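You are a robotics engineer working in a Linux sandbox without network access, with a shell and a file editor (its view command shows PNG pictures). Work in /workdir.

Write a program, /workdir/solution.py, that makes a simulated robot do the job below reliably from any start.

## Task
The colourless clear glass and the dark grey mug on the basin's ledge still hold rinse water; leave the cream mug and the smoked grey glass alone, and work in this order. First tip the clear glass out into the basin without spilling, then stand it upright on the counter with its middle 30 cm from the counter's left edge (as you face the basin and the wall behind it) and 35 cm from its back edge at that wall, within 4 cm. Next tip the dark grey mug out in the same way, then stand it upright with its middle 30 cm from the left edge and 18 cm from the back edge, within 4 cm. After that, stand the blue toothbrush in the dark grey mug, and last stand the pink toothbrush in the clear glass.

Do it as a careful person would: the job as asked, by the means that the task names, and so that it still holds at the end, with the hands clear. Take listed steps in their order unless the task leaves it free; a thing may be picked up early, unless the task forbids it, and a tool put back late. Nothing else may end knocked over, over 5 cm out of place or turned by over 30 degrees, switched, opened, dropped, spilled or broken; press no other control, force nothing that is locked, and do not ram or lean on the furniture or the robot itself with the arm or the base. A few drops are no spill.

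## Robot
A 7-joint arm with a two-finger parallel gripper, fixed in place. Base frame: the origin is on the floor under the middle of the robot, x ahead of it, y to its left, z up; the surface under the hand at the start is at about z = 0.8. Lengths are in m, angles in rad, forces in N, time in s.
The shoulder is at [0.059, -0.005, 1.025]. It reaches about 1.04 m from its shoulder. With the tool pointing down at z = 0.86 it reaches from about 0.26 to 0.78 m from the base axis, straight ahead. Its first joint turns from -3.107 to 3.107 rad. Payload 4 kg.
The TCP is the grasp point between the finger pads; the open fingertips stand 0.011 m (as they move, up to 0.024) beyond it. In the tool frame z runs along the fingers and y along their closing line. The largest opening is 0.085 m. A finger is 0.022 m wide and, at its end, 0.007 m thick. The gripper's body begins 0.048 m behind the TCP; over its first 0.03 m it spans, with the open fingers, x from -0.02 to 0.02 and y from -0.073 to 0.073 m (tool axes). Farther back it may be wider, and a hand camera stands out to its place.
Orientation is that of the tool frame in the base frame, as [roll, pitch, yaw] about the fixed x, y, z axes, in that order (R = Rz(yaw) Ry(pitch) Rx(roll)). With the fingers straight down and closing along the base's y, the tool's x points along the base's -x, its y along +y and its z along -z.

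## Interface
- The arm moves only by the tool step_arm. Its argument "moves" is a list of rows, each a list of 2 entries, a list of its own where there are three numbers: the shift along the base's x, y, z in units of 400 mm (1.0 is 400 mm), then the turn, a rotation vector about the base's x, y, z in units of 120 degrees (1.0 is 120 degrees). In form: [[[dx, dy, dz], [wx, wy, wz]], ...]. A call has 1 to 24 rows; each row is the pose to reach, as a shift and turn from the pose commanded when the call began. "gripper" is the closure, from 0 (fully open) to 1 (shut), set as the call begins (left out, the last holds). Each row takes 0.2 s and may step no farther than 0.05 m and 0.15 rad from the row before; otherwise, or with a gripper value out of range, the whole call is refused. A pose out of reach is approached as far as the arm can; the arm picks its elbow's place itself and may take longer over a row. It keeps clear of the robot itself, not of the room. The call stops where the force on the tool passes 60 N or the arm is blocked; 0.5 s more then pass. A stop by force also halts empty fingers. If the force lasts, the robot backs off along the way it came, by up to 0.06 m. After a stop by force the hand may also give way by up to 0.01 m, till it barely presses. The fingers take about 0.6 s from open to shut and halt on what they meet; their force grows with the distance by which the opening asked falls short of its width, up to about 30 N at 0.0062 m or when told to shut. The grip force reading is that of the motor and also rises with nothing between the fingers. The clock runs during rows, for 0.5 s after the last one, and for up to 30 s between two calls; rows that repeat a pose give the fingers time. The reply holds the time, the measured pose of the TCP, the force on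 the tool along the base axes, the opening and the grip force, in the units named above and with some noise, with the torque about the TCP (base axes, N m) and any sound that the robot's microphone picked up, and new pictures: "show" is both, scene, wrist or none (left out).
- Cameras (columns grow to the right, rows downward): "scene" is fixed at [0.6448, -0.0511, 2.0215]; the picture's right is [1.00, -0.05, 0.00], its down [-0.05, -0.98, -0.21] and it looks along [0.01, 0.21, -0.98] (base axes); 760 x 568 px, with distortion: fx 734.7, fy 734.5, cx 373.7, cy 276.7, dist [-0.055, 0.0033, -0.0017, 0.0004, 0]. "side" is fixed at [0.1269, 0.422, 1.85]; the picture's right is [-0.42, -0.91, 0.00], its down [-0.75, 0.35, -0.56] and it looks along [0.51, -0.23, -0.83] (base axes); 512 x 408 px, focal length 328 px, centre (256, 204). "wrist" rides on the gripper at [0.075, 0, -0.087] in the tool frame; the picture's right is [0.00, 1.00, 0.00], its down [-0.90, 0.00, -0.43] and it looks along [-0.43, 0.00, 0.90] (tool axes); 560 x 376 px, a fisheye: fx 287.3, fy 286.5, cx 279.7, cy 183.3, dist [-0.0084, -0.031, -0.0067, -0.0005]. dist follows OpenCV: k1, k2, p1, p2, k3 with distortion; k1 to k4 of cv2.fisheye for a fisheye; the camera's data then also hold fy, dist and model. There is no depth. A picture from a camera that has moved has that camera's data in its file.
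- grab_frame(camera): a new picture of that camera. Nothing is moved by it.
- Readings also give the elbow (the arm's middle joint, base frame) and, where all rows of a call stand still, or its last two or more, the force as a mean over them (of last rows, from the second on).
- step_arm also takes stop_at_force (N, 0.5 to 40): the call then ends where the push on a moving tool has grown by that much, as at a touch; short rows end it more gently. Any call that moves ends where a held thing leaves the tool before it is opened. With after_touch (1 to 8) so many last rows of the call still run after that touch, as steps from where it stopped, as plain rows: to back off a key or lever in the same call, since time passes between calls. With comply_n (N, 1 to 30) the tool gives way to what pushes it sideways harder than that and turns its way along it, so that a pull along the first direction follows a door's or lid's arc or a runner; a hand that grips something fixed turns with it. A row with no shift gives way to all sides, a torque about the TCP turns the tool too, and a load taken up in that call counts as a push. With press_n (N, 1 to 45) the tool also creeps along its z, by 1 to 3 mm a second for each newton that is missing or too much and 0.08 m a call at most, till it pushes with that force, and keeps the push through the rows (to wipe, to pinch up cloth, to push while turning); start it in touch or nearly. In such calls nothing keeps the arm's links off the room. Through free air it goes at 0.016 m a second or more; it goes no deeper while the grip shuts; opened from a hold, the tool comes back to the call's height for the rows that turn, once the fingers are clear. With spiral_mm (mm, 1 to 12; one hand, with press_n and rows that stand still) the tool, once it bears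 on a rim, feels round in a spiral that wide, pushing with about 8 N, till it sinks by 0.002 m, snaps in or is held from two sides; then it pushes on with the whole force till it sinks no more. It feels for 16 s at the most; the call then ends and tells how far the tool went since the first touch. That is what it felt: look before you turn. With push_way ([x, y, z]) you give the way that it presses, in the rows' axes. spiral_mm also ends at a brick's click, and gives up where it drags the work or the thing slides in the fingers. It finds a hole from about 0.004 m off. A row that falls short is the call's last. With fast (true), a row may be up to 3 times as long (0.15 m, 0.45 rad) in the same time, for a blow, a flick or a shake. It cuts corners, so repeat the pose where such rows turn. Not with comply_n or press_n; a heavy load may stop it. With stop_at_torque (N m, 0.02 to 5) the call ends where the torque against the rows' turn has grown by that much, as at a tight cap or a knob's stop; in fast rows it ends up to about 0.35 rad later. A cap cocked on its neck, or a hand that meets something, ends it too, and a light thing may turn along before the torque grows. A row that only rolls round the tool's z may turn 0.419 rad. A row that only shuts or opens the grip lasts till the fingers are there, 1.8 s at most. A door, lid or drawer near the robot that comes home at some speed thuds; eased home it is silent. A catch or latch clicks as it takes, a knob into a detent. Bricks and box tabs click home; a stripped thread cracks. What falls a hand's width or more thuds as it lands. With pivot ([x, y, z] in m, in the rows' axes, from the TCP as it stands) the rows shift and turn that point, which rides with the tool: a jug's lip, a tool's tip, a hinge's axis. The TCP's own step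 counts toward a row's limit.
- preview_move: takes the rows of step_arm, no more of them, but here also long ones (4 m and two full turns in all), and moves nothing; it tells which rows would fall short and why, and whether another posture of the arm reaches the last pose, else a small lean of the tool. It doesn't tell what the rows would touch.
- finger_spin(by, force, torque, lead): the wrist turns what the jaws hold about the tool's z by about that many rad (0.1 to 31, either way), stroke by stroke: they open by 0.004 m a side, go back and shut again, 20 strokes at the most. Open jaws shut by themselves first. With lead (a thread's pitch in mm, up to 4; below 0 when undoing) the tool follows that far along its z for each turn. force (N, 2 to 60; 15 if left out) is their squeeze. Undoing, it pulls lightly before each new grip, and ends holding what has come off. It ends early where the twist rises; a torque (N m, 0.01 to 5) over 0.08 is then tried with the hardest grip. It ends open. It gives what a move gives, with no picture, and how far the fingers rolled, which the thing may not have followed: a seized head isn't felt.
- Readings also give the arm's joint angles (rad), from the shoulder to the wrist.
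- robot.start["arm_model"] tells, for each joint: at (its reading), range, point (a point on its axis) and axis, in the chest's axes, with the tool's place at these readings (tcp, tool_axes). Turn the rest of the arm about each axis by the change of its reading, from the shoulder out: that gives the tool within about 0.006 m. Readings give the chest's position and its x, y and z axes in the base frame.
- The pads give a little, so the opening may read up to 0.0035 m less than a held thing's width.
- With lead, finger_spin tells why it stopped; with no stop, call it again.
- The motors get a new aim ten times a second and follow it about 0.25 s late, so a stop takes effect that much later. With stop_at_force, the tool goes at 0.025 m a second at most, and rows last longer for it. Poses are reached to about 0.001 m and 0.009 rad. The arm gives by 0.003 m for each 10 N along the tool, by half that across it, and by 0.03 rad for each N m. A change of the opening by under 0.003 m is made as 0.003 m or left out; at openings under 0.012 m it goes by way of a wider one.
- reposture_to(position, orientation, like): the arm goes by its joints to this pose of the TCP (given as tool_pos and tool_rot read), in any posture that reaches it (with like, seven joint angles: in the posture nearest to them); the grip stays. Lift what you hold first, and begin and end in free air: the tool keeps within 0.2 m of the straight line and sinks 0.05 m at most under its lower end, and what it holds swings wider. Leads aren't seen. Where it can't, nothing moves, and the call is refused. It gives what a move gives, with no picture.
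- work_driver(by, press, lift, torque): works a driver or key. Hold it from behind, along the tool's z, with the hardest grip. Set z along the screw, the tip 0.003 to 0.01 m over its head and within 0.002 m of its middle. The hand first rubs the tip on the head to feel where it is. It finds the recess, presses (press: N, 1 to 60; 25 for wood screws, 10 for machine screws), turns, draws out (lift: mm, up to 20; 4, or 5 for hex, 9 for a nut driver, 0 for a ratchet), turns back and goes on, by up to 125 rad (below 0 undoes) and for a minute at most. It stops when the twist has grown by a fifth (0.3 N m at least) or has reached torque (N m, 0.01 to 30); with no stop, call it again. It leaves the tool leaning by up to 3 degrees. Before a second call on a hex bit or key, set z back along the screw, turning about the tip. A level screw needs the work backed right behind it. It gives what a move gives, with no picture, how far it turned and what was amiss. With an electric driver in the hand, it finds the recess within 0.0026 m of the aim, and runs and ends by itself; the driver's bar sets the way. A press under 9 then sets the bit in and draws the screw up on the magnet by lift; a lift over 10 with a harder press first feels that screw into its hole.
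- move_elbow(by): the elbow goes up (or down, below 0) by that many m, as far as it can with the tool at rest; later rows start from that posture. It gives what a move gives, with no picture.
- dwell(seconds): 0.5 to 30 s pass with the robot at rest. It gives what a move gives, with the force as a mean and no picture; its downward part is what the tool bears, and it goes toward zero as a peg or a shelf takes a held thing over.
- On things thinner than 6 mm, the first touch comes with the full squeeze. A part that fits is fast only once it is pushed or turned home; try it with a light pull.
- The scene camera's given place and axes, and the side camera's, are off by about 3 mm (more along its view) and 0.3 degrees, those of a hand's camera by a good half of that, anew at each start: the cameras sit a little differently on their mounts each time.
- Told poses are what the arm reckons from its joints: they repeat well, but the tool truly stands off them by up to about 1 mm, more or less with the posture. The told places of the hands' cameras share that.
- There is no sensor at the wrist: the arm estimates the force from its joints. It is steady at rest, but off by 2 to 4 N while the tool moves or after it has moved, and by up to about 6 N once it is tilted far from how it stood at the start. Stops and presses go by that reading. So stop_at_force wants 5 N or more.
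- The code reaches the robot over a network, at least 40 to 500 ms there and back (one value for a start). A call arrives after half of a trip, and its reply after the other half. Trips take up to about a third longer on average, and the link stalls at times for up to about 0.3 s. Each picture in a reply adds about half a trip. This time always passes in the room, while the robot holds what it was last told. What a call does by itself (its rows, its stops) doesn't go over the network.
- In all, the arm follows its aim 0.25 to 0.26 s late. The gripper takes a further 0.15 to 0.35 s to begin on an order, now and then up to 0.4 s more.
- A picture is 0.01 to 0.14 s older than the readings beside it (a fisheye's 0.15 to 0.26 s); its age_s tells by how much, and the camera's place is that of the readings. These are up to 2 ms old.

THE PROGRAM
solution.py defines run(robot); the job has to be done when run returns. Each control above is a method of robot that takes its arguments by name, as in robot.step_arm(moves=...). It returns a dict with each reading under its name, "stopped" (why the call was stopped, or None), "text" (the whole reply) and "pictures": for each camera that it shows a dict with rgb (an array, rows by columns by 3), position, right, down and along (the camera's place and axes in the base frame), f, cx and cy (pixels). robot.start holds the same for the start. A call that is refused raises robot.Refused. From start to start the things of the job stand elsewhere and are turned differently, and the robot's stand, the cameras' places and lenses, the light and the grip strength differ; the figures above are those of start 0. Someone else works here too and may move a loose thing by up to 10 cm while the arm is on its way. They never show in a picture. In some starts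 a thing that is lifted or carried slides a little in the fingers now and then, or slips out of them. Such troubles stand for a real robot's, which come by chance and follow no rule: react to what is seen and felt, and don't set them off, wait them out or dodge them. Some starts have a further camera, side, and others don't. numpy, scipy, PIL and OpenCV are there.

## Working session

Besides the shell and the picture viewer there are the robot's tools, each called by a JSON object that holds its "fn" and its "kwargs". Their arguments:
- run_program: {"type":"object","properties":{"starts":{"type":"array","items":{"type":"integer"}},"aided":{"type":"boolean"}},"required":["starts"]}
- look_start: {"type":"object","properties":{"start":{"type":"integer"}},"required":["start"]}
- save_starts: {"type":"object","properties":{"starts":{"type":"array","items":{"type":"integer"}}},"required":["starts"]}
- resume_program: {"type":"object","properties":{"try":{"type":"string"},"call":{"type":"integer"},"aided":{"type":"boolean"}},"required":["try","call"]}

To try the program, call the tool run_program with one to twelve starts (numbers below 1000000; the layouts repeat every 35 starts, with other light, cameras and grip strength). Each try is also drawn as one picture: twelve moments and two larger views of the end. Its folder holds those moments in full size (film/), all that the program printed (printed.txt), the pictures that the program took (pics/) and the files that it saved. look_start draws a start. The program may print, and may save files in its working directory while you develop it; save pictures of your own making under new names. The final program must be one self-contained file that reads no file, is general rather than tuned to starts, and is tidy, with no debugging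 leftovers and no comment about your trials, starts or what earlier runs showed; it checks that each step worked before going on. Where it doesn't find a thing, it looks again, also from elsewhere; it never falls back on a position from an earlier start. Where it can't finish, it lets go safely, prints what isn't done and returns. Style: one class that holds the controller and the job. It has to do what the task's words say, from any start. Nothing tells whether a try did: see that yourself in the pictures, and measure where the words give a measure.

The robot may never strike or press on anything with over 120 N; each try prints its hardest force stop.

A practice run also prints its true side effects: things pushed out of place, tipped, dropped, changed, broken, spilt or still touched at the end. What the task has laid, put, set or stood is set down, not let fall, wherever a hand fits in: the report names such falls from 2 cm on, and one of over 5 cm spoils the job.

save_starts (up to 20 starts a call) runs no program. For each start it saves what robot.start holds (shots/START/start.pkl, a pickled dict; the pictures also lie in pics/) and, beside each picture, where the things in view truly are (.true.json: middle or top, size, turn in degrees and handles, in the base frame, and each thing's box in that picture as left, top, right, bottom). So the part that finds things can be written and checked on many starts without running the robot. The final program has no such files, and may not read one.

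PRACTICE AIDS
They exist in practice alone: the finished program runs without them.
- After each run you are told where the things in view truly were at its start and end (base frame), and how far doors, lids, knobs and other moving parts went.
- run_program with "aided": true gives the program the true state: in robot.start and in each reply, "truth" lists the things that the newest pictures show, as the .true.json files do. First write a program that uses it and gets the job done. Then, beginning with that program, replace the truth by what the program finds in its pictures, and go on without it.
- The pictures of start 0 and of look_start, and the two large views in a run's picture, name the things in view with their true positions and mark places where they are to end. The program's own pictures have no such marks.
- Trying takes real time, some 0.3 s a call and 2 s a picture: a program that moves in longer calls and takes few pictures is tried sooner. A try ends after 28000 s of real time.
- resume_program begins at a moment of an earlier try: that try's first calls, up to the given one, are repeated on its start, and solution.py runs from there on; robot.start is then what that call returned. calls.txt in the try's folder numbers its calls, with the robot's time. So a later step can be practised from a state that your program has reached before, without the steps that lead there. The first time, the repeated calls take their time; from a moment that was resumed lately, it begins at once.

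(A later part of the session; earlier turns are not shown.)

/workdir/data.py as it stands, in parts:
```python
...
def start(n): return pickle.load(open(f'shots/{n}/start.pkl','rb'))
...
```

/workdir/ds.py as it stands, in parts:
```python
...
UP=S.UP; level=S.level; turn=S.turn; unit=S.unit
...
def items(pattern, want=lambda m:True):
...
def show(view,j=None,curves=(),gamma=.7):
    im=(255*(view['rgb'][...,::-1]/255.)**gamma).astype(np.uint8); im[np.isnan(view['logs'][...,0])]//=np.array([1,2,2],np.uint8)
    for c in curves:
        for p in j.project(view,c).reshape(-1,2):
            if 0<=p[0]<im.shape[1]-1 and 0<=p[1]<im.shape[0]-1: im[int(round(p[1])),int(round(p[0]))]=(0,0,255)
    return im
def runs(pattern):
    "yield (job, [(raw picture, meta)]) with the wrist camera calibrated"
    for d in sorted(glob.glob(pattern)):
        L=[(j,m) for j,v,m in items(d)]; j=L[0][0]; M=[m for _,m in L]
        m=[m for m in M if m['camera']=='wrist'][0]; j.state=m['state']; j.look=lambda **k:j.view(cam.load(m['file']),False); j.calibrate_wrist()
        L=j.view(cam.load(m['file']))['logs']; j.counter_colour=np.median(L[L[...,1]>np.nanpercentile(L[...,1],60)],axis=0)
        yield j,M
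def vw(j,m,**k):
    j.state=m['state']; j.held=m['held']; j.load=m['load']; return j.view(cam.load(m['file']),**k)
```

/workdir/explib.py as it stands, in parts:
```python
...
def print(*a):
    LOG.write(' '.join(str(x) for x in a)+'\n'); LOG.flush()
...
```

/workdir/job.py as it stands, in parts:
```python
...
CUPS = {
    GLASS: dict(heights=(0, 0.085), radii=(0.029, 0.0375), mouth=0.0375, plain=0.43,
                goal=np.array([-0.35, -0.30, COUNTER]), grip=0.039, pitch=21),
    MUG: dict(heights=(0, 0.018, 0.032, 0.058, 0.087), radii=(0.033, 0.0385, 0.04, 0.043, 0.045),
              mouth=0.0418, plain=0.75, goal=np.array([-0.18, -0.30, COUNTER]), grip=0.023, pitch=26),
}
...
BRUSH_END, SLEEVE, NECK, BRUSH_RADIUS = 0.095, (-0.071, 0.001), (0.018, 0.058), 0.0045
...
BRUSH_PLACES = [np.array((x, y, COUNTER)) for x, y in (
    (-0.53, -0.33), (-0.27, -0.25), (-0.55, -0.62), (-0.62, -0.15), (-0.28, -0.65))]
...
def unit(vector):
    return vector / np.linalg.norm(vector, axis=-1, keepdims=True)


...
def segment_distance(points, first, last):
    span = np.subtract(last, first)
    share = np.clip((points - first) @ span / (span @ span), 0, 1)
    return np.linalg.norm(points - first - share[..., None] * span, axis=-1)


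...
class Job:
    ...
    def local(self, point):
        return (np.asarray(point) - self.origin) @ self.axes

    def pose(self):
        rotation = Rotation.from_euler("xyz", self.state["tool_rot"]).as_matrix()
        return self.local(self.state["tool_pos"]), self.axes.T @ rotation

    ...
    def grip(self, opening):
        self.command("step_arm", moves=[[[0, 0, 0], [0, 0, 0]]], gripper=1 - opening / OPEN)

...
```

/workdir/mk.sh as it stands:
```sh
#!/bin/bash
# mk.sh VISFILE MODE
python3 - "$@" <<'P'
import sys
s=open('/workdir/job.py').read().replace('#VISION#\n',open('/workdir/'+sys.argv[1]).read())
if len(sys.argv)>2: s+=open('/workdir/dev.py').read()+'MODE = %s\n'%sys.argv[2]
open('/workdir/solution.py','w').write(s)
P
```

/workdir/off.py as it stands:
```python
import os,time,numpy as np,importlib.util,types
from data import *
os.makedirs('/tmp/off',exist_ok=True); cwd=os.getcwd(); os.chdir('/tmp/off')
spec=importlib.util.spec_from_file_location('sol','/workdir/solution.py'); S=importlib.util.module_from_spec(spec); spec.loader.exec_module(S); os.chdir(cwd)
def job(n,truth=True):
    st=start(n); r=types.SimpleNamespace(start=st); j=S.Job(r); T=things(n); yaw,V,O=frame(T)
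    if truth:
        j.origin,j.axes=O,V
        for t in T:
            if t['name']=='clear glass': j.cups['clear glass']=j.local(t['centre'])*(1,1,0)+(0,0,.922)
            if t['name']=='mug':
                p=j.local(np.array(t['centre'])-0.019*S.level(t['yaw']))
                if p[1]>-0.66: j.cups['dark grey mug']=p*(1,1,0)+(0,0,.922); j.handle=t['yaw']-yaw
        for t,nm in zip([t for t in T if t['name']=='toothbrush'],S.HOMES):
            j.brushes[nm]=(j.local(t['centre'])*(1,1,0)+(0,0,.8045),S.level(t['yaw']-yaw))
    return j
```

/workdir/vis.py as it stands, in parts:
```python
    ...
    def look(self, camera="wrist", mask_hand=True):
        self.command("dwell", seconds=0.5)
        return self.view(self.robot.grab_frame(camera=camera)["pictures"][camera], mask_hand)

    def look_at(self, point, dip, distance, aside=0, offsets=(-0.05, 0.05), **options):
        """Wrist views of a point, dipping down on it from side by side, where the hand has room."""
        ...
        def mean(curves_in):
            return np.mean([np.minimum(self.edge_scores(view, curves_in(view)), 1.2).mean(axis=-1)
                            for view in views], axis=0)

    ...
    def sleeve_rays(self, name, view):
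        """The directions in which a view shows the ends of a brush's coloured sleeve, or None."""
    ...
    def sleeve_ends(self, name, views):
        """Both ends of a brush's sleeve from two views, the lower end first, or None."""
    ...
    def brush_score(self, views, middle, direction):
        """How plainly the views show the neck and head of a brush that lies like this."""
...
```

```bash
cd /workdir && for s in 008_start6 008_start17 007_start3; do echo == $s; grep -n -B9 -A3 "left the tool" runs/$s/log.txt | cut -c1-210; done
```

```text
== 008_start6
== 008_start17
68-59 take_brush/glide t179 [-0.461 -0.394  0.881] F [-1  0  0] w27.9 q [0.6 0.5 0.1 1.9 0.5 0.4 2.1] ez1.40 
69-60 take_brush/recheck_brush/picture pic wrist
70-   recheck [0. 0. 0.]
71-61 take_brush/glide t181 [-0.448 -0.395  0.854] F [0 0 1] w27.9 q [0.5 0.5 0.1 1.9 0.5 0.4 2.1] ez1.38 
72-62 take_brush/glide t184 [-0.437 -0.396  0.826] F [-1  0  0] w27.9 q [0.6 0.6 0.2 1.9 0.5 0.3 2.1] ez1.37 
73-63 take_brush/grip t186 [-0.437 -0.396  0.827] F [-1  0  0] w9.6 q [0.6 0.6 0.2 1.9 0.5 0.3 2.1] ez1.37 
74-64 put_brush_in/shift/glide t188 [-0.45  -0.394  0.879] F [-1  1  0] w9.6 q [0.6 0.5 0.1 1.9 0.5 0.4 2.1] ez1.39 
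75-65 put_brush_in/swing t192 [-0.468 -0.359  1.095] F [0 1 1] w9.6 q [0.6 0.1 0.1 1.9 0.3 0.6 1.3] ez1.44 
76-66 put_brush_in/swing t195 [-0.51  -0.323  1.087] F [0 0 2] w9.6 q [0.7 0.1 0.1 1.8 0.1 0.7 0.5] ez1.44 
77:67 put_brush_in/swing t198 [-0.535 -0.301  0.973] F [-1  1  1] w0.0 q [ 0.8  0.4  0.1  1.7  0.2  0.9 -0. ] ez1.42 ['stopped: the held thing left the tool; the commanded pose is now the measured one']
78-68 rise/shift/glide t200 [-0.548 -0.301  1.022] F [-2  0  0] w0.0 q [ 0.8  0.3  0.1  1.6  0.2  1.  -0. ] ez1.43 
79-69 measure_brush/survey/swing t205 [-0.62 -0.38  1.13] F [0 0 0] w0.0 q [ 1.  -0.2 -0.1  2.1  0.8  1.  -1.4] ez1.44 
80-70 measure_brush/survey/picture pic wrist
== 007_start3
119-102 settle_brush/take_brush/grip t197 [-0.658 -0.391  0.978] F [ 1  1 -1] w28.3 q [ 1.  -0.1  0.2  2.4  0.6  0.3 -0.8] 
120-103 settle_brush/take_brush/swing t200 [-0.578 -0.38   0.985] F [1 0 0] w28.3 q [ 0.9  0.2  0.1  2.   0.3  0.7 -0.1] 
121-104 settle_brush/take_brush/swing t203 [-0.558 -0.331  0.975] F [ 1 -1  0] w28.3 q [ 0.6  0.5 -0.   1.5  0.   1.2  0.6] 
122-105 settle_brush/take_brush/glide t205 [-0.559 -0.331  0.886] F [ 1 -1  0] w28.3 q [ 0.6  0.6 -0.   1.6  0.   0.9  0.6] 
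123-106 take_brush/recheck_brush/picture pic wrist
124-   recheck [0. 0. 0.]
125-107 settle_brush/take_brush/glide t206 [-0.558 -0.331  0.856] F [ 0 -1  1] w28.3 q [ 0.6  0.6 -0.   1.7  0.   0.9  0.6] 
126-108 settle_brush/take_brush/glide t208 [-0.558 -0.331  0.825] F [0 1 0] w28.3 q [ 0.6  0.7 -0.1  1.7  0.   0.8  0.5] 
127-109 settle_brush/take_brush/grip t209 [-0.558 -0.331  0.825] F [0 1 0] w9.6 q [ 0.6  0.7 -0.1  1.7  0.   0.8  0.5] 
128:110 put_brush_in/shift/glide t211 [-0.558 -0.331  0.881] F [ 0  0 -1] w0.0 q [ 0.6  0.6 -0.1  1.6  0.   0.9  0.5] ['stopped in row 6: the held thing left the tool; the commanded pose is now the measured one
129-111 rise/shift/glide t213 [-0.558 -0.331  1.012] F [0 0 0] w0.0 q [ 0.6  0.4 -0.1  1.4  0.   1.3  0.6] 
130-112 measure_brush/survey/swing t217 [-0.597 -0.367  1.067] F [1 0 0] w0.0 q [ 0.9  0.2 -0.   1.7  0.4  1.2 -0.5] 
131-113 measure_brush/survey/swing t220 [-0.62 -0.38  1.13] F [1 0 1] w0.0 q [ 1.1 -0.1 -0.1  2.   0.8  1.1 -1.5] 
--
140-121 settle_brush/take_brush/swing t232 [-0.557 -0.326  0.976] F [ 2 -1  1] w28.1 q [ 0.6  0.5 -0.   1.5  0.   1.2  0.5] 
141-122 settle_brush/take_brush/glide t233 [-0.557 -0.325  0.885] F [ 0 -1  0] w28.1 q [ 0.6  0.6 -0.1  1.6  0.   1.   0.5] 
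142-123 take_brush/recheck_brush/picture pic wrist
143-   recheck [0. 0. 0.]
144-124 settle_brush/take_brush/glide t234 [-0.558 -0.325  0.855] F [0 0 0] w28.1 q [ 0.6  0.6 -0.   1.7  0.   0.9  0.5] 
145-125 settle_brush/take_brush/glide t236 [-0.557 -0.326  0.826] F [ 1  1 -1] w28.1 q [ 0.6  0.7 -0.   1.7  0.   0.8  0.5] 
146-126 settle_brush/take_brush/grip t238 [-0.558 -0.326  0.826] F [2 0 0] w9.6 q [ 0.6  0.7 -0.1  1.7  0.   0.8  0.5] 
147-127 put_brush_in/shift/glide t239 [-0.558 -0.325  0.881] F [ 0 -1  0] w9.6 q [ 0.6  0.6 -0.   1.6  0.   0.9  0.5] 
148-128 settle_brush/put_brush_in/swing t242 [-0.577 -0.3    0.88 ] F [ 0 -2  0] w9.6 q [ 0.7  0.6  0.   1.6 -0.   0.9 -0.2] 
149:129 settle_brush/put_brush_in/swing t244 [-0.588 -0.262  0.89 ] F [ 0 -2  0] w0.0 q [ 0.8  0.5  0.1  1.7 -0.1  0.8 -0.2] ['stopped: the held thing left the tool; the commanded pose is now the measured one']
150-130 rise/shift/glide t246 [-0.593 -0.269  1.012] F [ 0  1 -1] w0.0 q [ 0.8  0.4  0.1  1.5 -0.1  1.1 -0.2] 
151-131 measure_brush/survey/swing t248 [-0.619 -0.339  1.06 ] F [ 0 -1 -1] w0.0 q [ 1.   0.1  0.1  1.8  0.4  1.1 -0.9] 
152-132 measure_brush/survey/swing t251 [-0.62 -0.38  1.13] F [ 1  1 -1] w0.0 q [ 1.1 -0.1 -0.   2.   0.8  1.1 -1.5] 
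```

```bash
cd /workdir && grep -v "^   " runs/008_start6/log.txt | sed -n '45,125p' | cut -c1-170; grep -l "left the tool" runs/*/log.txt runs/*/printed.txt
```

```text
45 stand_cup/carry/glide t116 [-0.182 -0.292  0.845] F [3 4 1] w79.6 q [ 0.7  1.4  0.1  0.6  1.1  1.2 -1.8] ez1.10 
46 stand_cup/touch_down/glide t119 [-0.182 -0.292  0.824] F [4 2 2] w79.6 q [ 0.7  1.4  0.1  0.5  1.1  1.2 -1.9] ez1.08 ['stopped in row 10: the force on the tool changed
47 stand_cup/grip t120 [-0.182 -0.292  0.824] F [4 3 2] w85.2 q [ 0.7  1.4  0.1  0.5  1.1  1.2 -1.8] ez1.08 
48 stand_cup/shift/glide t124 [-0.252 -0.235  0.955] F [4 4 3] w85.2 q [ 0.9  1.2  0.1  0.7  1.   1.4 -1.8] ez1.18 
49 settle_cup/picture pic wrist
50 measure_brush/swing t126 [-0.297 -0.26   0.977] F [2 4 2] w85.2 q [ 0.8  0.8  0.1  1.2  0.9  1.  -1.5] ez1.30 
51 measure_brush/swing t128 [-0.407 -0.289  0.986] F [1 2 2] w85.2 q [ 0.8  0.5  0.1  1.7  0.8  0.7 -1.3] ez1.40 
52 measure_brush/swing t131 [-0.558 -0.329  0.978] F [-1  1  2] w85.2 q [ 0.7  0.1 -0.1  2.2  0.8  0.4 -1.1] ez1.44 
53 measure_brush/picture pic wrist
54 measure_brush/glide t132 [-0.534 -0.405  0.978] F [1 1 3] w85.2 q [ 0.3  0.1 -0.1  2.2  0.4  0.2 -0.5] ez1.44 
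55 measure_brush/picture pic wrist
56 take_brush/grip t134 [-0.535 -0.405  0.978] F [0 2 2] w27.6 q [ 0.3  0.1 -0.1  2.2  0.4  0.2 -0.5] ez1.44 
57 take_brush/swing t140 [-0.493 -0.42   0.97 ] F [1 1 1] w27.6 q [ 0.3  0.3 -0.1  1.9  0.2  0.7  1.1] ez1.43 
58 take_brush/swing t145 [-0.491 -0.398  0.975] F [1 1 1] w27.6 q [ 0.3  0.5 -0.1  1.5  0.   1.2  2.8] ez1.40 
59 take_brush/glide t147 [-0.491 -0.398  0.885] F [0 1 0] w27.6 q [ 0.3  0.6 -0.1  1.6  0.   0.9  2.8] ez1.38 
60 take_brush/recheck_brush/picture pic wrist
61 take_brush/glide t148 [-0.491 -0.398  0.856] F [1 0 0] w27.6 q [ 0.3  0.6 -0.1  1.7  0.   0.9  2.8] ez1.37 
62 take_brush/glide t150 [-0.491 -0.398  0.826] F [1 1 1] w27.6 q [ 0.3  0.7 -0.1  1.7  0.1  0.8  2.8] ez1.36 
63 take_brush/grip t152 [-0.491 -0.398  0.826] F [1 1 1] w15.2 q [ 0.3  0.7 -0.1  1.7  0.1  0.8  2.8] ez1.36 
64 move_brush_clear/shift/glide t155 [-0.617 -0.365  0.838] F [1 1 0] w15.2 q [ 0.5  0.5 -0.1  2.   0.   0.6  2.6] ez1.40 
65 lay_brush_down/touch_down/glide t156 [-0.617 -0.365  0.825] F [0 1 1] w15.2 q [ 0.5  0.5 -0.1  2.   0.   0.6  2.6] ez1.39 
66 move_brush_clear/lay_brush_down/grip t158 [-0.617 -0.365  0.824] F [-1 -1  1] w27.6 q [ 0.5  0.5 -0.   2.   0.   0.6  2.6] ez1.39 
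67 rise/shift/glide t160 [-0.617 -0.365  1.013] F [-1  1 -1] w27.6 q [ 0.5  0.2 -0.1  1.7  0.   1.2  2.6] ez1.44 
68 measure_brush/swing t167 [-0.628 -0.364  0.992] F [0 2 1] w27.6 q [ 0.8  0.1 -0.   2.1  0.4  0.8  0.6] ez1.44 
69 measure_brush/swing t173 [-0.692 -0.313  0.978] F [1 0 1] w27.6 q [ 1.1 -0.1 -0.   2.4  0.9  0.5 -1.4] ez1.44 
70 measure_brush/picture pic wrist
71 measure_brush/glide t175 [-0.659 -0.384  0.978] F [-1  1  2] w27.6 q [ 1.  -0.2  0.2  2.5  0.7  0.3 -1. ] ez1.44 
72 measure_brush/picture pic wrist
73 take_brush/grip t176 [-0.659 -0.385  0.978] F [0 2 3] w27.6 q [ 1.  -0.2  0.2  2.5  0.7  0.3 -1. ] ez1.44 
74 take_brush/swing t178 [-0.573 -0.399  0.987] F [0 1 2] w27.6 q [ 0.7  0.1  0.1  2.   0.4  0.8 -0.7] ez1.44 
75 take_brush/swing t180 [-0.535 -0.364  0.975] F [0 1 1] w27.6 q [ 0.5  0.4  0.   1.6 -0.   1.2 -0.4] ez1.41 
76 take_brush/glide t182 [-0.535 -0.363  0.885] F [1 1 1] w27.6 q [ 0.5  0.5  0.   1.7 -0.   0.9 -0.4] ez1.39 
77 take_brush/recheck_brush/picture pic wrist
78 take_brush/glide t183 [-0.535 -0.364  0.856] F [0 0 0] w27.6 q [ 0.5  0.6  0.   1.8 -0.   0.8 -0.4] ez1.38 
79 take_brush/glide t185 [-0.535 -0.363  0.826] F [0 0 2] w27.6 q [ 0.5  0.6  0.   1.8 -0.   0.7 -0.4] ez1.37 
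80 take_brush/grip t186 [-0.535 -0.363  0.826] F [0 0 2] w0.0 q [ 0.5  0.6  0.   1.8 -0.   0.7 -0.4] ez1.37 
81 take_brush/grip t188 [-0.535 -0.363  0.826] F [0 0 2] w28.0 q [ 0.5  0.6  0.   1.8 -0.   0.7 -0.4] ez1.37 
82 rise/shift/glide t190 [-0.535 -0.363  1.011] F [0 0 0] w28.0 q [ 0.5  0.4  0.   1.5  0.   1.3 -0.4] ez1.42 
83 measure_brush/survey/swing t192 [-0.588 -0.381  1.068] F [1 2 0] w28.0 q [ 0.8  0.1 -0.   1.8  0.4  1.1 -0.9] ez1.44 
84 measure_brush/survey/swing t194 [-0.62 -0.38  1.13] F [0 2 2] w28.0 q [ 1.  -0.2 -0.   2.1  0.8  1.  -1.4] ez1.44 
85 measure_brush/survey/picture pic wrist
86 measure_brush/swing t197 [-0.773 -0.274  0.978] F [0 2 2] w28.0 q [ 1.3 -0.1 -0.1  2.4  0.9  0.5 -1.5] ez1.44 
87 measure_brush/picture pic wrist
88 measure_brush/glide t198 [-0.726 -0.337  0.978] F [ 0 -1  1] w28.0 q [ 1.3 -0.2  0.2  2.5  0.8  0.4 -1.1] ez1.43 
89 measure_brush/picture pic wrist
90 take_brush/grip t200 [-0.726 -0.337  0.978] F [ 0 -1  1] w28.0 q [ 1.3 -0.2  0.2  2.5  0.8  0.4 -1.1] ez1.43 
91 take_brush/swing t202 [-0.643 -0.336  0.987] F [0 2 1] w28.0 q [ 1.1  0.1  0.2  2.1  0.4  0.8 -0.9] ez1.45 
92 take_brush/swing t204 [-0.609 -0.299  0.975] F [0 1 1] w28.0 q [ 0.7  0.4  0.   1.7 -0.   1.1 -0.7] ez1.42 
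93 take_brush/glide t205 [-0.607 -0.298  0.886] F [0 1 1] w28.0 q [ 0.7  0.5  0.   1.8 -0.   0.9 -0.7] ez1.40 
94 take_brush/recheck_brush/picture pic wrist
95 take_brush/glide t207 [-0.608 -0.299  0.855] F [1 1 0] w28.0 q [ 0.7  0.5  0.   1.8 -0.   0.8 -0.7] ez1.39 
96 take_brush/glide t209 [-0.608 -0.299  0.825] F [0 0 1] w28.0 q [ 0.7  0.6  0.   1.9 -0.   0.7 -0.7] ez1.38 
97 take_brush/grip t210 [-0.608 -0.299  0.825] F [0 0 0] w9.6 q [ 0.7  0.6  0.   1.9 -0.   0.7 -0.7] ez1.38 
98 put_brush_in/shift/glide t212 [-0.608 -0.299  0.88 ] F [ 0  2 -1] w9.6 q [ 0.7  0.5  0.   1.8 -0.   0.8 -0.7] ez1.40 
99 put_brush_in/swing t214 [-0.577 -0.294  0.88 ] F [0 1 0] w9.6 q [ 0.6  0.5 -0.   1.7 -0.   0.9 -0.3] ez1.39 
100 put_brush_in/swing t216 [-0.462 -0.261  0.921] F [0 2 2] w9.6 q [ 0.8  0.5  0.2  1.8 -0.1  0.4 -0.2] ez1.40 
101 put_brush_in/swing t219 [-0.364 -0.282  1.034] F [0 2 3] w9.6 q [ 0.9  0.4  0.4  2.  -0.2 -0.2  0. ] ez1.41 
102 put_brush_in/picture pic wrist
103 put_brush_in/glide t221 [-0.146 -0.283  1.04 ] F [0 2 5] w9.6 q [ 0.4  0.8  0.1  1.3 -0.  -0.1 -0. ] ez1.33 
104 put_brush_in/picture pic wrist
105 put_brush_in/glide t222 [-0.147 -0.284  1.023] F [1 2 4] w9.6 q [ 0.4  0.8  0.1  1.4 -0.  -0.1 -0. ] ez1.32 
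106 put_brush_in/glide t227 [-0.161 -0.288  0.936] F [0 2 3] w9.6 q [ 0.4  0.9  0.1  1.5 -0.  -0.3 -0. ] ez1.29 
107 put_brush_in/grip t228 [-0.161 -0.288  0.937] F [1 3 3] w28.0 q [ 0.4  0.9  0.1  1.5 -0.  -0.3 -0. ] ez1.29 
108 put_brush_in/shift/glide t231 [-0.239 -0.314  1.035] F [1 2 3] w28.0 q [ 0.4  0.6  0.1  1.7 -0.  -0.3 -0. ] ez1.38 
109 measure_brush/swing t233 [-0.243 -0.26   0.996] F [0 2 4] w28.0 q [ 0.5  0.7  0.1  1.5 -0.1  0.2 -0. ] ez1.36 
110 measure_brush/swing t235 [-0.274 -0.22   0.977] F [0 2 2] w28.0 q [ 0.6  0.7  0.2  1.2  0.   0.6 -0.2] ez1.34 
111 measure_brush/picture pic wrist
112 measure_brush/glide t237 [-0.249 -0.296  0.978] F [-1  1  3] w28.0 q [ 0.4  0.7  0.1  1.2 -0.   0.6 -0. ] ez1.34 
113 measure_brush/picture pic wrist
114 measure_brush/swing t239 [-0.507 -0.193  0.99 ] F [0 0 2] w28.0 q [ 0.9  0.4  0.1  1.8  0.4  0.5 -0.7] ez1.42 
115 measure_brush/swing t242 [-0.737 -0.225  0.978] F [-2  0  2] w28.0 q [ 1.2  0.  -0.1  2.3  0.9  0.4 -1.3] ez1.45 
116 measure_brush/picture pic wrist
117 measure_brush/glide t244 [-0.685 -0.287  0.978] F [ 0 -1  3] w28.0 q [ 1.1 -0.1  0.1  2.4  0.6  0.3 -0.8] ez1.45 
118 measure_brush/picture pic wrist
119 take_brush/grip t245 [-0.685 -0.287  0.978] F [0 0 3] w28.0 q [ 1.1 -0.1  0.1  2.4  0.6  0.3 -0.8] ez1.45 
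120 take_brush/swing t247 [-0.595 -0.281  0.982] F [0 0 2] w28.0 q [ 0.9  0.2  0.1  1.9  0.3  0.7 -0.8] ez1.44 
121 take_brush/swing t249 [-0.571 -0.246  0.975] F [0 0 0] w28.0 q [ 0.7  0.5  0.   1.4 -0.   1.2 -0.8] ez1.40 
122 take_brush/glide t251 [-0.569 -0.247  0.885] F [0 0 2] w28.0 q [ 0.7  0.6  0.   1.6 -0.   1.  -0.8] ez1.37 
123 take_brush/recheck_brush/picture pic wrist
124 take_brush/glide t252 [-0.57  -0.246  0.855] F [0 0 1] w28.0 q [ 0.7  0.6  0.   1.6 -0.   0.9 -0.8] ez1.36 
125 take_brush/glide t254 [-0.571 -0.247  0.826] F [1 1 1] w28.0 q [ 0.7  0.7  0.   1.7 -0.   0.8 -0.8] ez1.35 
runs/005_start0/log.txt
runs/007_start3/log.txt
runs/008_start17/log.txt
```

```bash
cd /workdir
cat > w18.py <<'E'
from ds import *
for n in range(35):
    j=job(n); o='%2d'%n
    for nm,(m,d) in j.brushes.items():
        o+=' | %s (%.2f,%.2f) h%4.0f'%(nm[0],m[0],m[1],np.degrees(np.arctan2(d[1],d[0])))
        for c in S.CUPS.values(): o+=' %.3f'%S.segment_distance(c['goal'][None]+.0045*UP,m-.095*d,m+.095*d)[0]
    print(o, 'base',j.local(np.zeros(3))[:2], list(start(n)['pictures']))
E
python3 w18.py
```

```text
 0 | b (-0.50,-0.25) h  89 0.150 0.320 | p (-0.63,-0.23) h  30 0.227 0.384 base [-1.   -0.62] ['scene', 'wrist', 'side']
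 1 | b (-0.40,-0.36) h 179 0.061 0.137 | p (-0.60,-0.38) h -23 0.198 0.350 base [-1.   -0.57] ['scene', 'wrist', 'side']
 2 | b (-0.50,-0.40) h 178 0.121 0.252 | p (-0.62,-0.23) h -23 0.190 0.358 base [-1.   -0.67] ['scene', 'wrist', 'side']
 3 | b (-0.38,-0.39) h  18 0.080 0.123 | p (-0.57,-0.36) h  70 0.189 0.358 base [-1.   -0.62] ['scene', 'wrist', 'side']
 4 | b (-0.55,-0.40) h-151 0.131 0.293 | p (-0.59,-0.21) h 153 0.158 0.324 base [-1.   -0.57] ['scene', 'wrist', 'side']
 5 | b (-0.55,-0.55) h  75 0.236 0.381 | p (-0.64,-0.25) h 131 0.228 0.397 base [-1.   -0.57] ['scene', 'wrist', 'side']
 6 | b (-0.44,-0.40) h   1 0.095 0.191 | p (-0.60,-0.25) h  -3 0.165 0.331 base [-1.   -0.57] ['scene', 'wrist', 'side']
 7 | b (-0.53,-0.41) h  -3 0.138 0.274 | p (-0.60,-0.27) h  72 0.245 0.407 base [-1.   -0.57] ['scene', 'wrist', 'side']
 8 | b (-0.53,-0.47) h-103 0.173 0.334 | p (-0.62,-0.37) h-103 0.251 0.420 base [-1.   -0.57] ['scene', 'wrist', 'side']
 9 | b (-0.55,-0.40) h  77 0.183 0.353 | p (-0.60,-0.22) h   9 0.187 0.344 base [-1.   -0.62] ['scene', 'wrist', 'side']
10 | b (-0.57,-0.41) h-166 0.152 0.308 | p (-0.63,-0.22) h  43 0.253 0.404 base [-1.05 -0.22] ['scene', 'wrist', 'side']
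11 | b (-0.56,-0.51) h   4 0.234 0.348 | p (-0.58,-0.29) h   0 0.135 0.305 base [-1.   -0.67] ['scene', 'wrist', 'side']
12 | b (-0.52,-0.42) h -37 0.201 0.319 | p (-0.64,-0.31) h 101 0.286 0.452 base [-1.   -0.62] ['scene', 'wrist', 'side']
13 | b (-0.50,-0.40) h   5 0.111 0.247 | p (-0.60,-0.31) h-144 0.176 0.344 base [-1.   -0.57] ['scene', 'wrist', 'side']
14 | b (-0.50,-0.38) h-147 0.071 0.238 | p (-0.62,-0.33) h  95 0.276 0.446 base [-1.   -0.67] ['scene', 'wrist', 'side']
15 | b (-0.47,-0.40) h-168 0.083 0.215 | p (-0.64,-0.40) h  87 0.287 0.457 base [-1.05 -0.32] ['scene', 'wrist', 'side']
16 | b (-0.51,-0.50) h-121 0.160 0.304 | p (-0.60,-0.22) h-154 0.199 0.351 base [-1.   -0.67] ['scene', 'wrist', 'side']
17 | b (-0.38,-0.40) h 173 0.106 0.158 | p (-0.60,-0.22) h   4 0.175 0.333 base [-1.   -0.57] ['scene', 'wrist', 'side']
18 | b (-0.51,-0.46) h -10 0.189 0.297 | p (-0.60,-0.30) h 105 0.241 0.406 base [-1.   -0.57] ['scene', 'wrist', 'side']
19 | b (-0.57,-0.42) h -95 0.218 0.388 | p (-0.58,-0.29) h   0 0.135 0.305 base [-1.   -0.57] ['scene', 'wrist', 'side']
20 | b (-0.54,-0.51) h -65 0.266 0.419 | p (-0.60,-0.26) h   7 0.165 0.330 base [-1.   -0.57] ['scene', 'wrist', 'side']
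21 | b (-0.51,-0.39) h  16 0.095 0.249 | p (-0.61,-0.27) h-180 0.164 0.333 base [-1.   -0.62] ['scene', 'wrist', 'side']
22 | b (-0.52,-0.52) h -38 0.276 0.382 | p (-0.62,-0.31) h -89 0.274 0.444 base [-1.   -0.62] ['scene', 'wrist', 'side']
23 | b (-0.53,-0.50) h -22 0.253 0.355 | p (-0.60,-0.27) h-174 0.161 0.329 base [-1.   -0.62] ['scene', 'wrist', 'side']
24 | b (-0.51,-0.48) h -94 0.178 0.338 | p (-0.60,-0.26) h  20 0.178 0.339 base [-1.   -0.57] ['scene', 'wrist', 'side']
25 | b (-0.46,-0.47) h-108 0.115 0.265 | p (-0.59,-0.33) h -91 0.235 0.405 base [-1.   -0.57] ['scene', 'wrist', 'side']
26 | b (-0.51,-0.41) h  56 0.111 0.279 | p (-0.59,-0.22) h  20 0.188 0.340 base [-1.   -0.57] ['scene', 'wrist', 'side']
27 | b (-0.48,-0.40) h   8 0.092 0.225 | p (-0.60,-0.31) h-160 0.162 0.331 base [-1.   -0.57] ['scene', 'wrist', 'side']
28 | b (-0.56,-0.35) h  -3 0.126 0.288 | p (-0.58,-0.29) h   0 0.135 0.305 base [-1.   -0.67] ['scene', 'wrist', 'side']
29 | b (-0.53,-0.44) h-110 0.153 0.317 | p (-0.58,-0.29) h   0 0.135 0.305 base [-1.   -0.57] ['scene', 'wrist', 'side']
30 | b (-0.54,-0.50) h-162 0.198 0.320 | p (-0.61,-0.23) h 150 0.177 0.346 base [-1.   -0.57] ['scene', 'wrist', 'side']
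31 | b (-0.52,-0.39) h  96 0.179 0.348 | p (-0.58,-0.25) h-179 0.148 0.313 base [-1.05 -0.32] ['scene', 'wrist', 'side']
32 | b (-0.52,-0.46) h -70 0.210 0.370 | p (-0.64,-0.22) h-166 0.219 0.379 base [-1.   -0.57] ['scene', 'wrist', 'side']
33 | b (-0.51,-0.46) h   8 0.162 0.277 | p (-0.61,-0.30) h  26 0.180 0.348 base [-1.   -0.57] ['scene', 'wrist', 'side']
34 | b (-0.55,-0.37) h  69 0.164 0.334 | p (-0.64,-0.42) h -96 0.282 0.452 base [-1.   -0.62] ['scene', 'wrist', 'side']
```

```bash
cd /workdir && python3 - <<'P'
s=open('vis.py').read()
s+='''
    def see_brush(self, name, views):
        """Whether two views show a brush plainly; if so, note how it lies."""
        ends = self.sleeve_ends(name, views)
        if ends is None:
            return False
        ways = unit(ends - ends[::-1])
        fits = list(zip(ends + 0.0015 * ways, ways))
        scores = [self.brush_score(views, *fit) for fit in fits]
        shortest = 0.03 if ways[1, 2] > 0.5 else 0.055
        if max(scores) < 0.65 or not shortest < np.linalg.norm(ends[1] - ends[0]) < 0.085:
            return False
        self.brushes[name] = fits[np.argmax(scores)]
        return True

    def sleeve_at(self, name, view, height):
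        """The ends of a brush's sleeve from one view, taken to be at this height, or None."""
        rays, eye = self.sleeve_rays(name, view), self.eye(view)
        if rays is None or rays[:, 2].max() > -0.3:
            return None
        return eye + rays * (height - eye[2]) / rays[:, 2:]

    def find_brush(self, name):
        """Look for a brush where it should be, then all over; look closer where its colour shows."""
        places = BRUSH_PLACES
        if name in self.brushes:
            middle, direction = self.brushes[name]
            places = [middle + np.mean(SLEEVE) * direction] + places
        for place in places:
            blanks = 0
            for dip, aside in ((65, 0), (55, -40), (55, 40), (80, 0), (45, 0)):
                views = self.look_at(place, dip, 0.3, aside)
                if self.see_brush(name, views) and np.linalg.norm(self.brushes[name][0] - place) < 0.15:
                    return
                glimpses = [self.sleeve_at(name, view, place[2]) for view in views]
                glimpses = [ends.mean(axis=0) for ends in glimpses if ends is not None]
                blanks += bool(views) and not glimpses
                place = glimpses[0] if glimpses else place
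                if blanks == 2:
                    break
        raise RuntimeError(f"the {name} is not to be seen")

    def brush_has_moved(self, name):
        """Whether the wrist camera shows a brush's sleeve clearly off where it was measured."""
        middle, direction = self.brushes[name]
        view = self.look(mask_hand=False)
        rays = self.sleeve_rays(name, view)
        if rays is None:
            return False
        sleeve = middle + np.linspace(SLEEVE[0] - 0.015, SLEEVE[1] + 0.015, 50)[:, None] * direction
        misses = np.linalg.norm(np.cross(rays[:, None], sleeve - self.eye(view)), axis=-1)
        self.dbg = misses.min(axis=1)
        return misses.min(axis=1).max() > 0.008
'''
open('vis.py','w').write(s)
P
./mk.sh vis.py; cat > w19.py <<'E'
from ds import *
ims=[]
for j,M in runs('runs/008*'):
    for i,m in enumerate(M):
        if 'recheck' not in m['who']: continue
        v=vw(j,m,mask_hand=False); j.look=lambda **k:v; j.brushes=m['brushes']; p=j.pose()[0]
        name=min(j.brushes,key=lambda k:np.linalg.norm(j.brushes[k][0]-p)); j.dbg=None
        print(m['tag'],name,j.brush_has_moved(name),j.dbg)
        ims.append(show(v))
ims=ims[:20]; ims+=[ims[0]*0]*(20-len(ims))
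cv2.imwrite('v/a.png',cv2.resize(np.vstack([np.hstack(ims[i:i+4]) for i in range(0,20,4)]),None,fx=.6,fy=.6,interpolation=cv2.INTER_AREA))
E
python3 w19.py
```

```text
008_start12:081 blue toothbrush False [0.0005 0.0004]
008_start12:119 pink toothbrush False [0.0004 0.0009]
008_start16:083 blue toothbrush False [0.0006 0.0007]
008_start16:118 pink toothbrush False [0.0008 0.0006]
008_start17:084 blue toothbrush False [0.0017 0.0053]
008_start17:107 blue toothbrush False [0.0011 0.001 ]
008_start17:140 pink toothbrush False [0.0003 0.0004]
008_start25:080 blue toothbrush False [0.0008 0.0007]
008_start25:109 blue toothbrush False [0.0012 0.001 ]
008_start25:141 pink toothbrush False [0.0005 0.0003]
008_start28:085 blue toothbrush False [0.0004 0.0009]
008_start28:119 pink toothbrush False [0.0009 0.0001]
008_start6:081 blue toothbrush False [0.0004 0.0007]
008_start6:102 blue toothbrush False [0.0005 0.0005]
008_start6:121 blue toothbrush False [0.0009 0.0006]
008_start6:154 pink toothbrush False [0.0002 0.0006]
008_start8:084 blue toothbrush False [0.     0.0008]
008_start8:120 pink toothbrush False [0.0001 0.0015]
```

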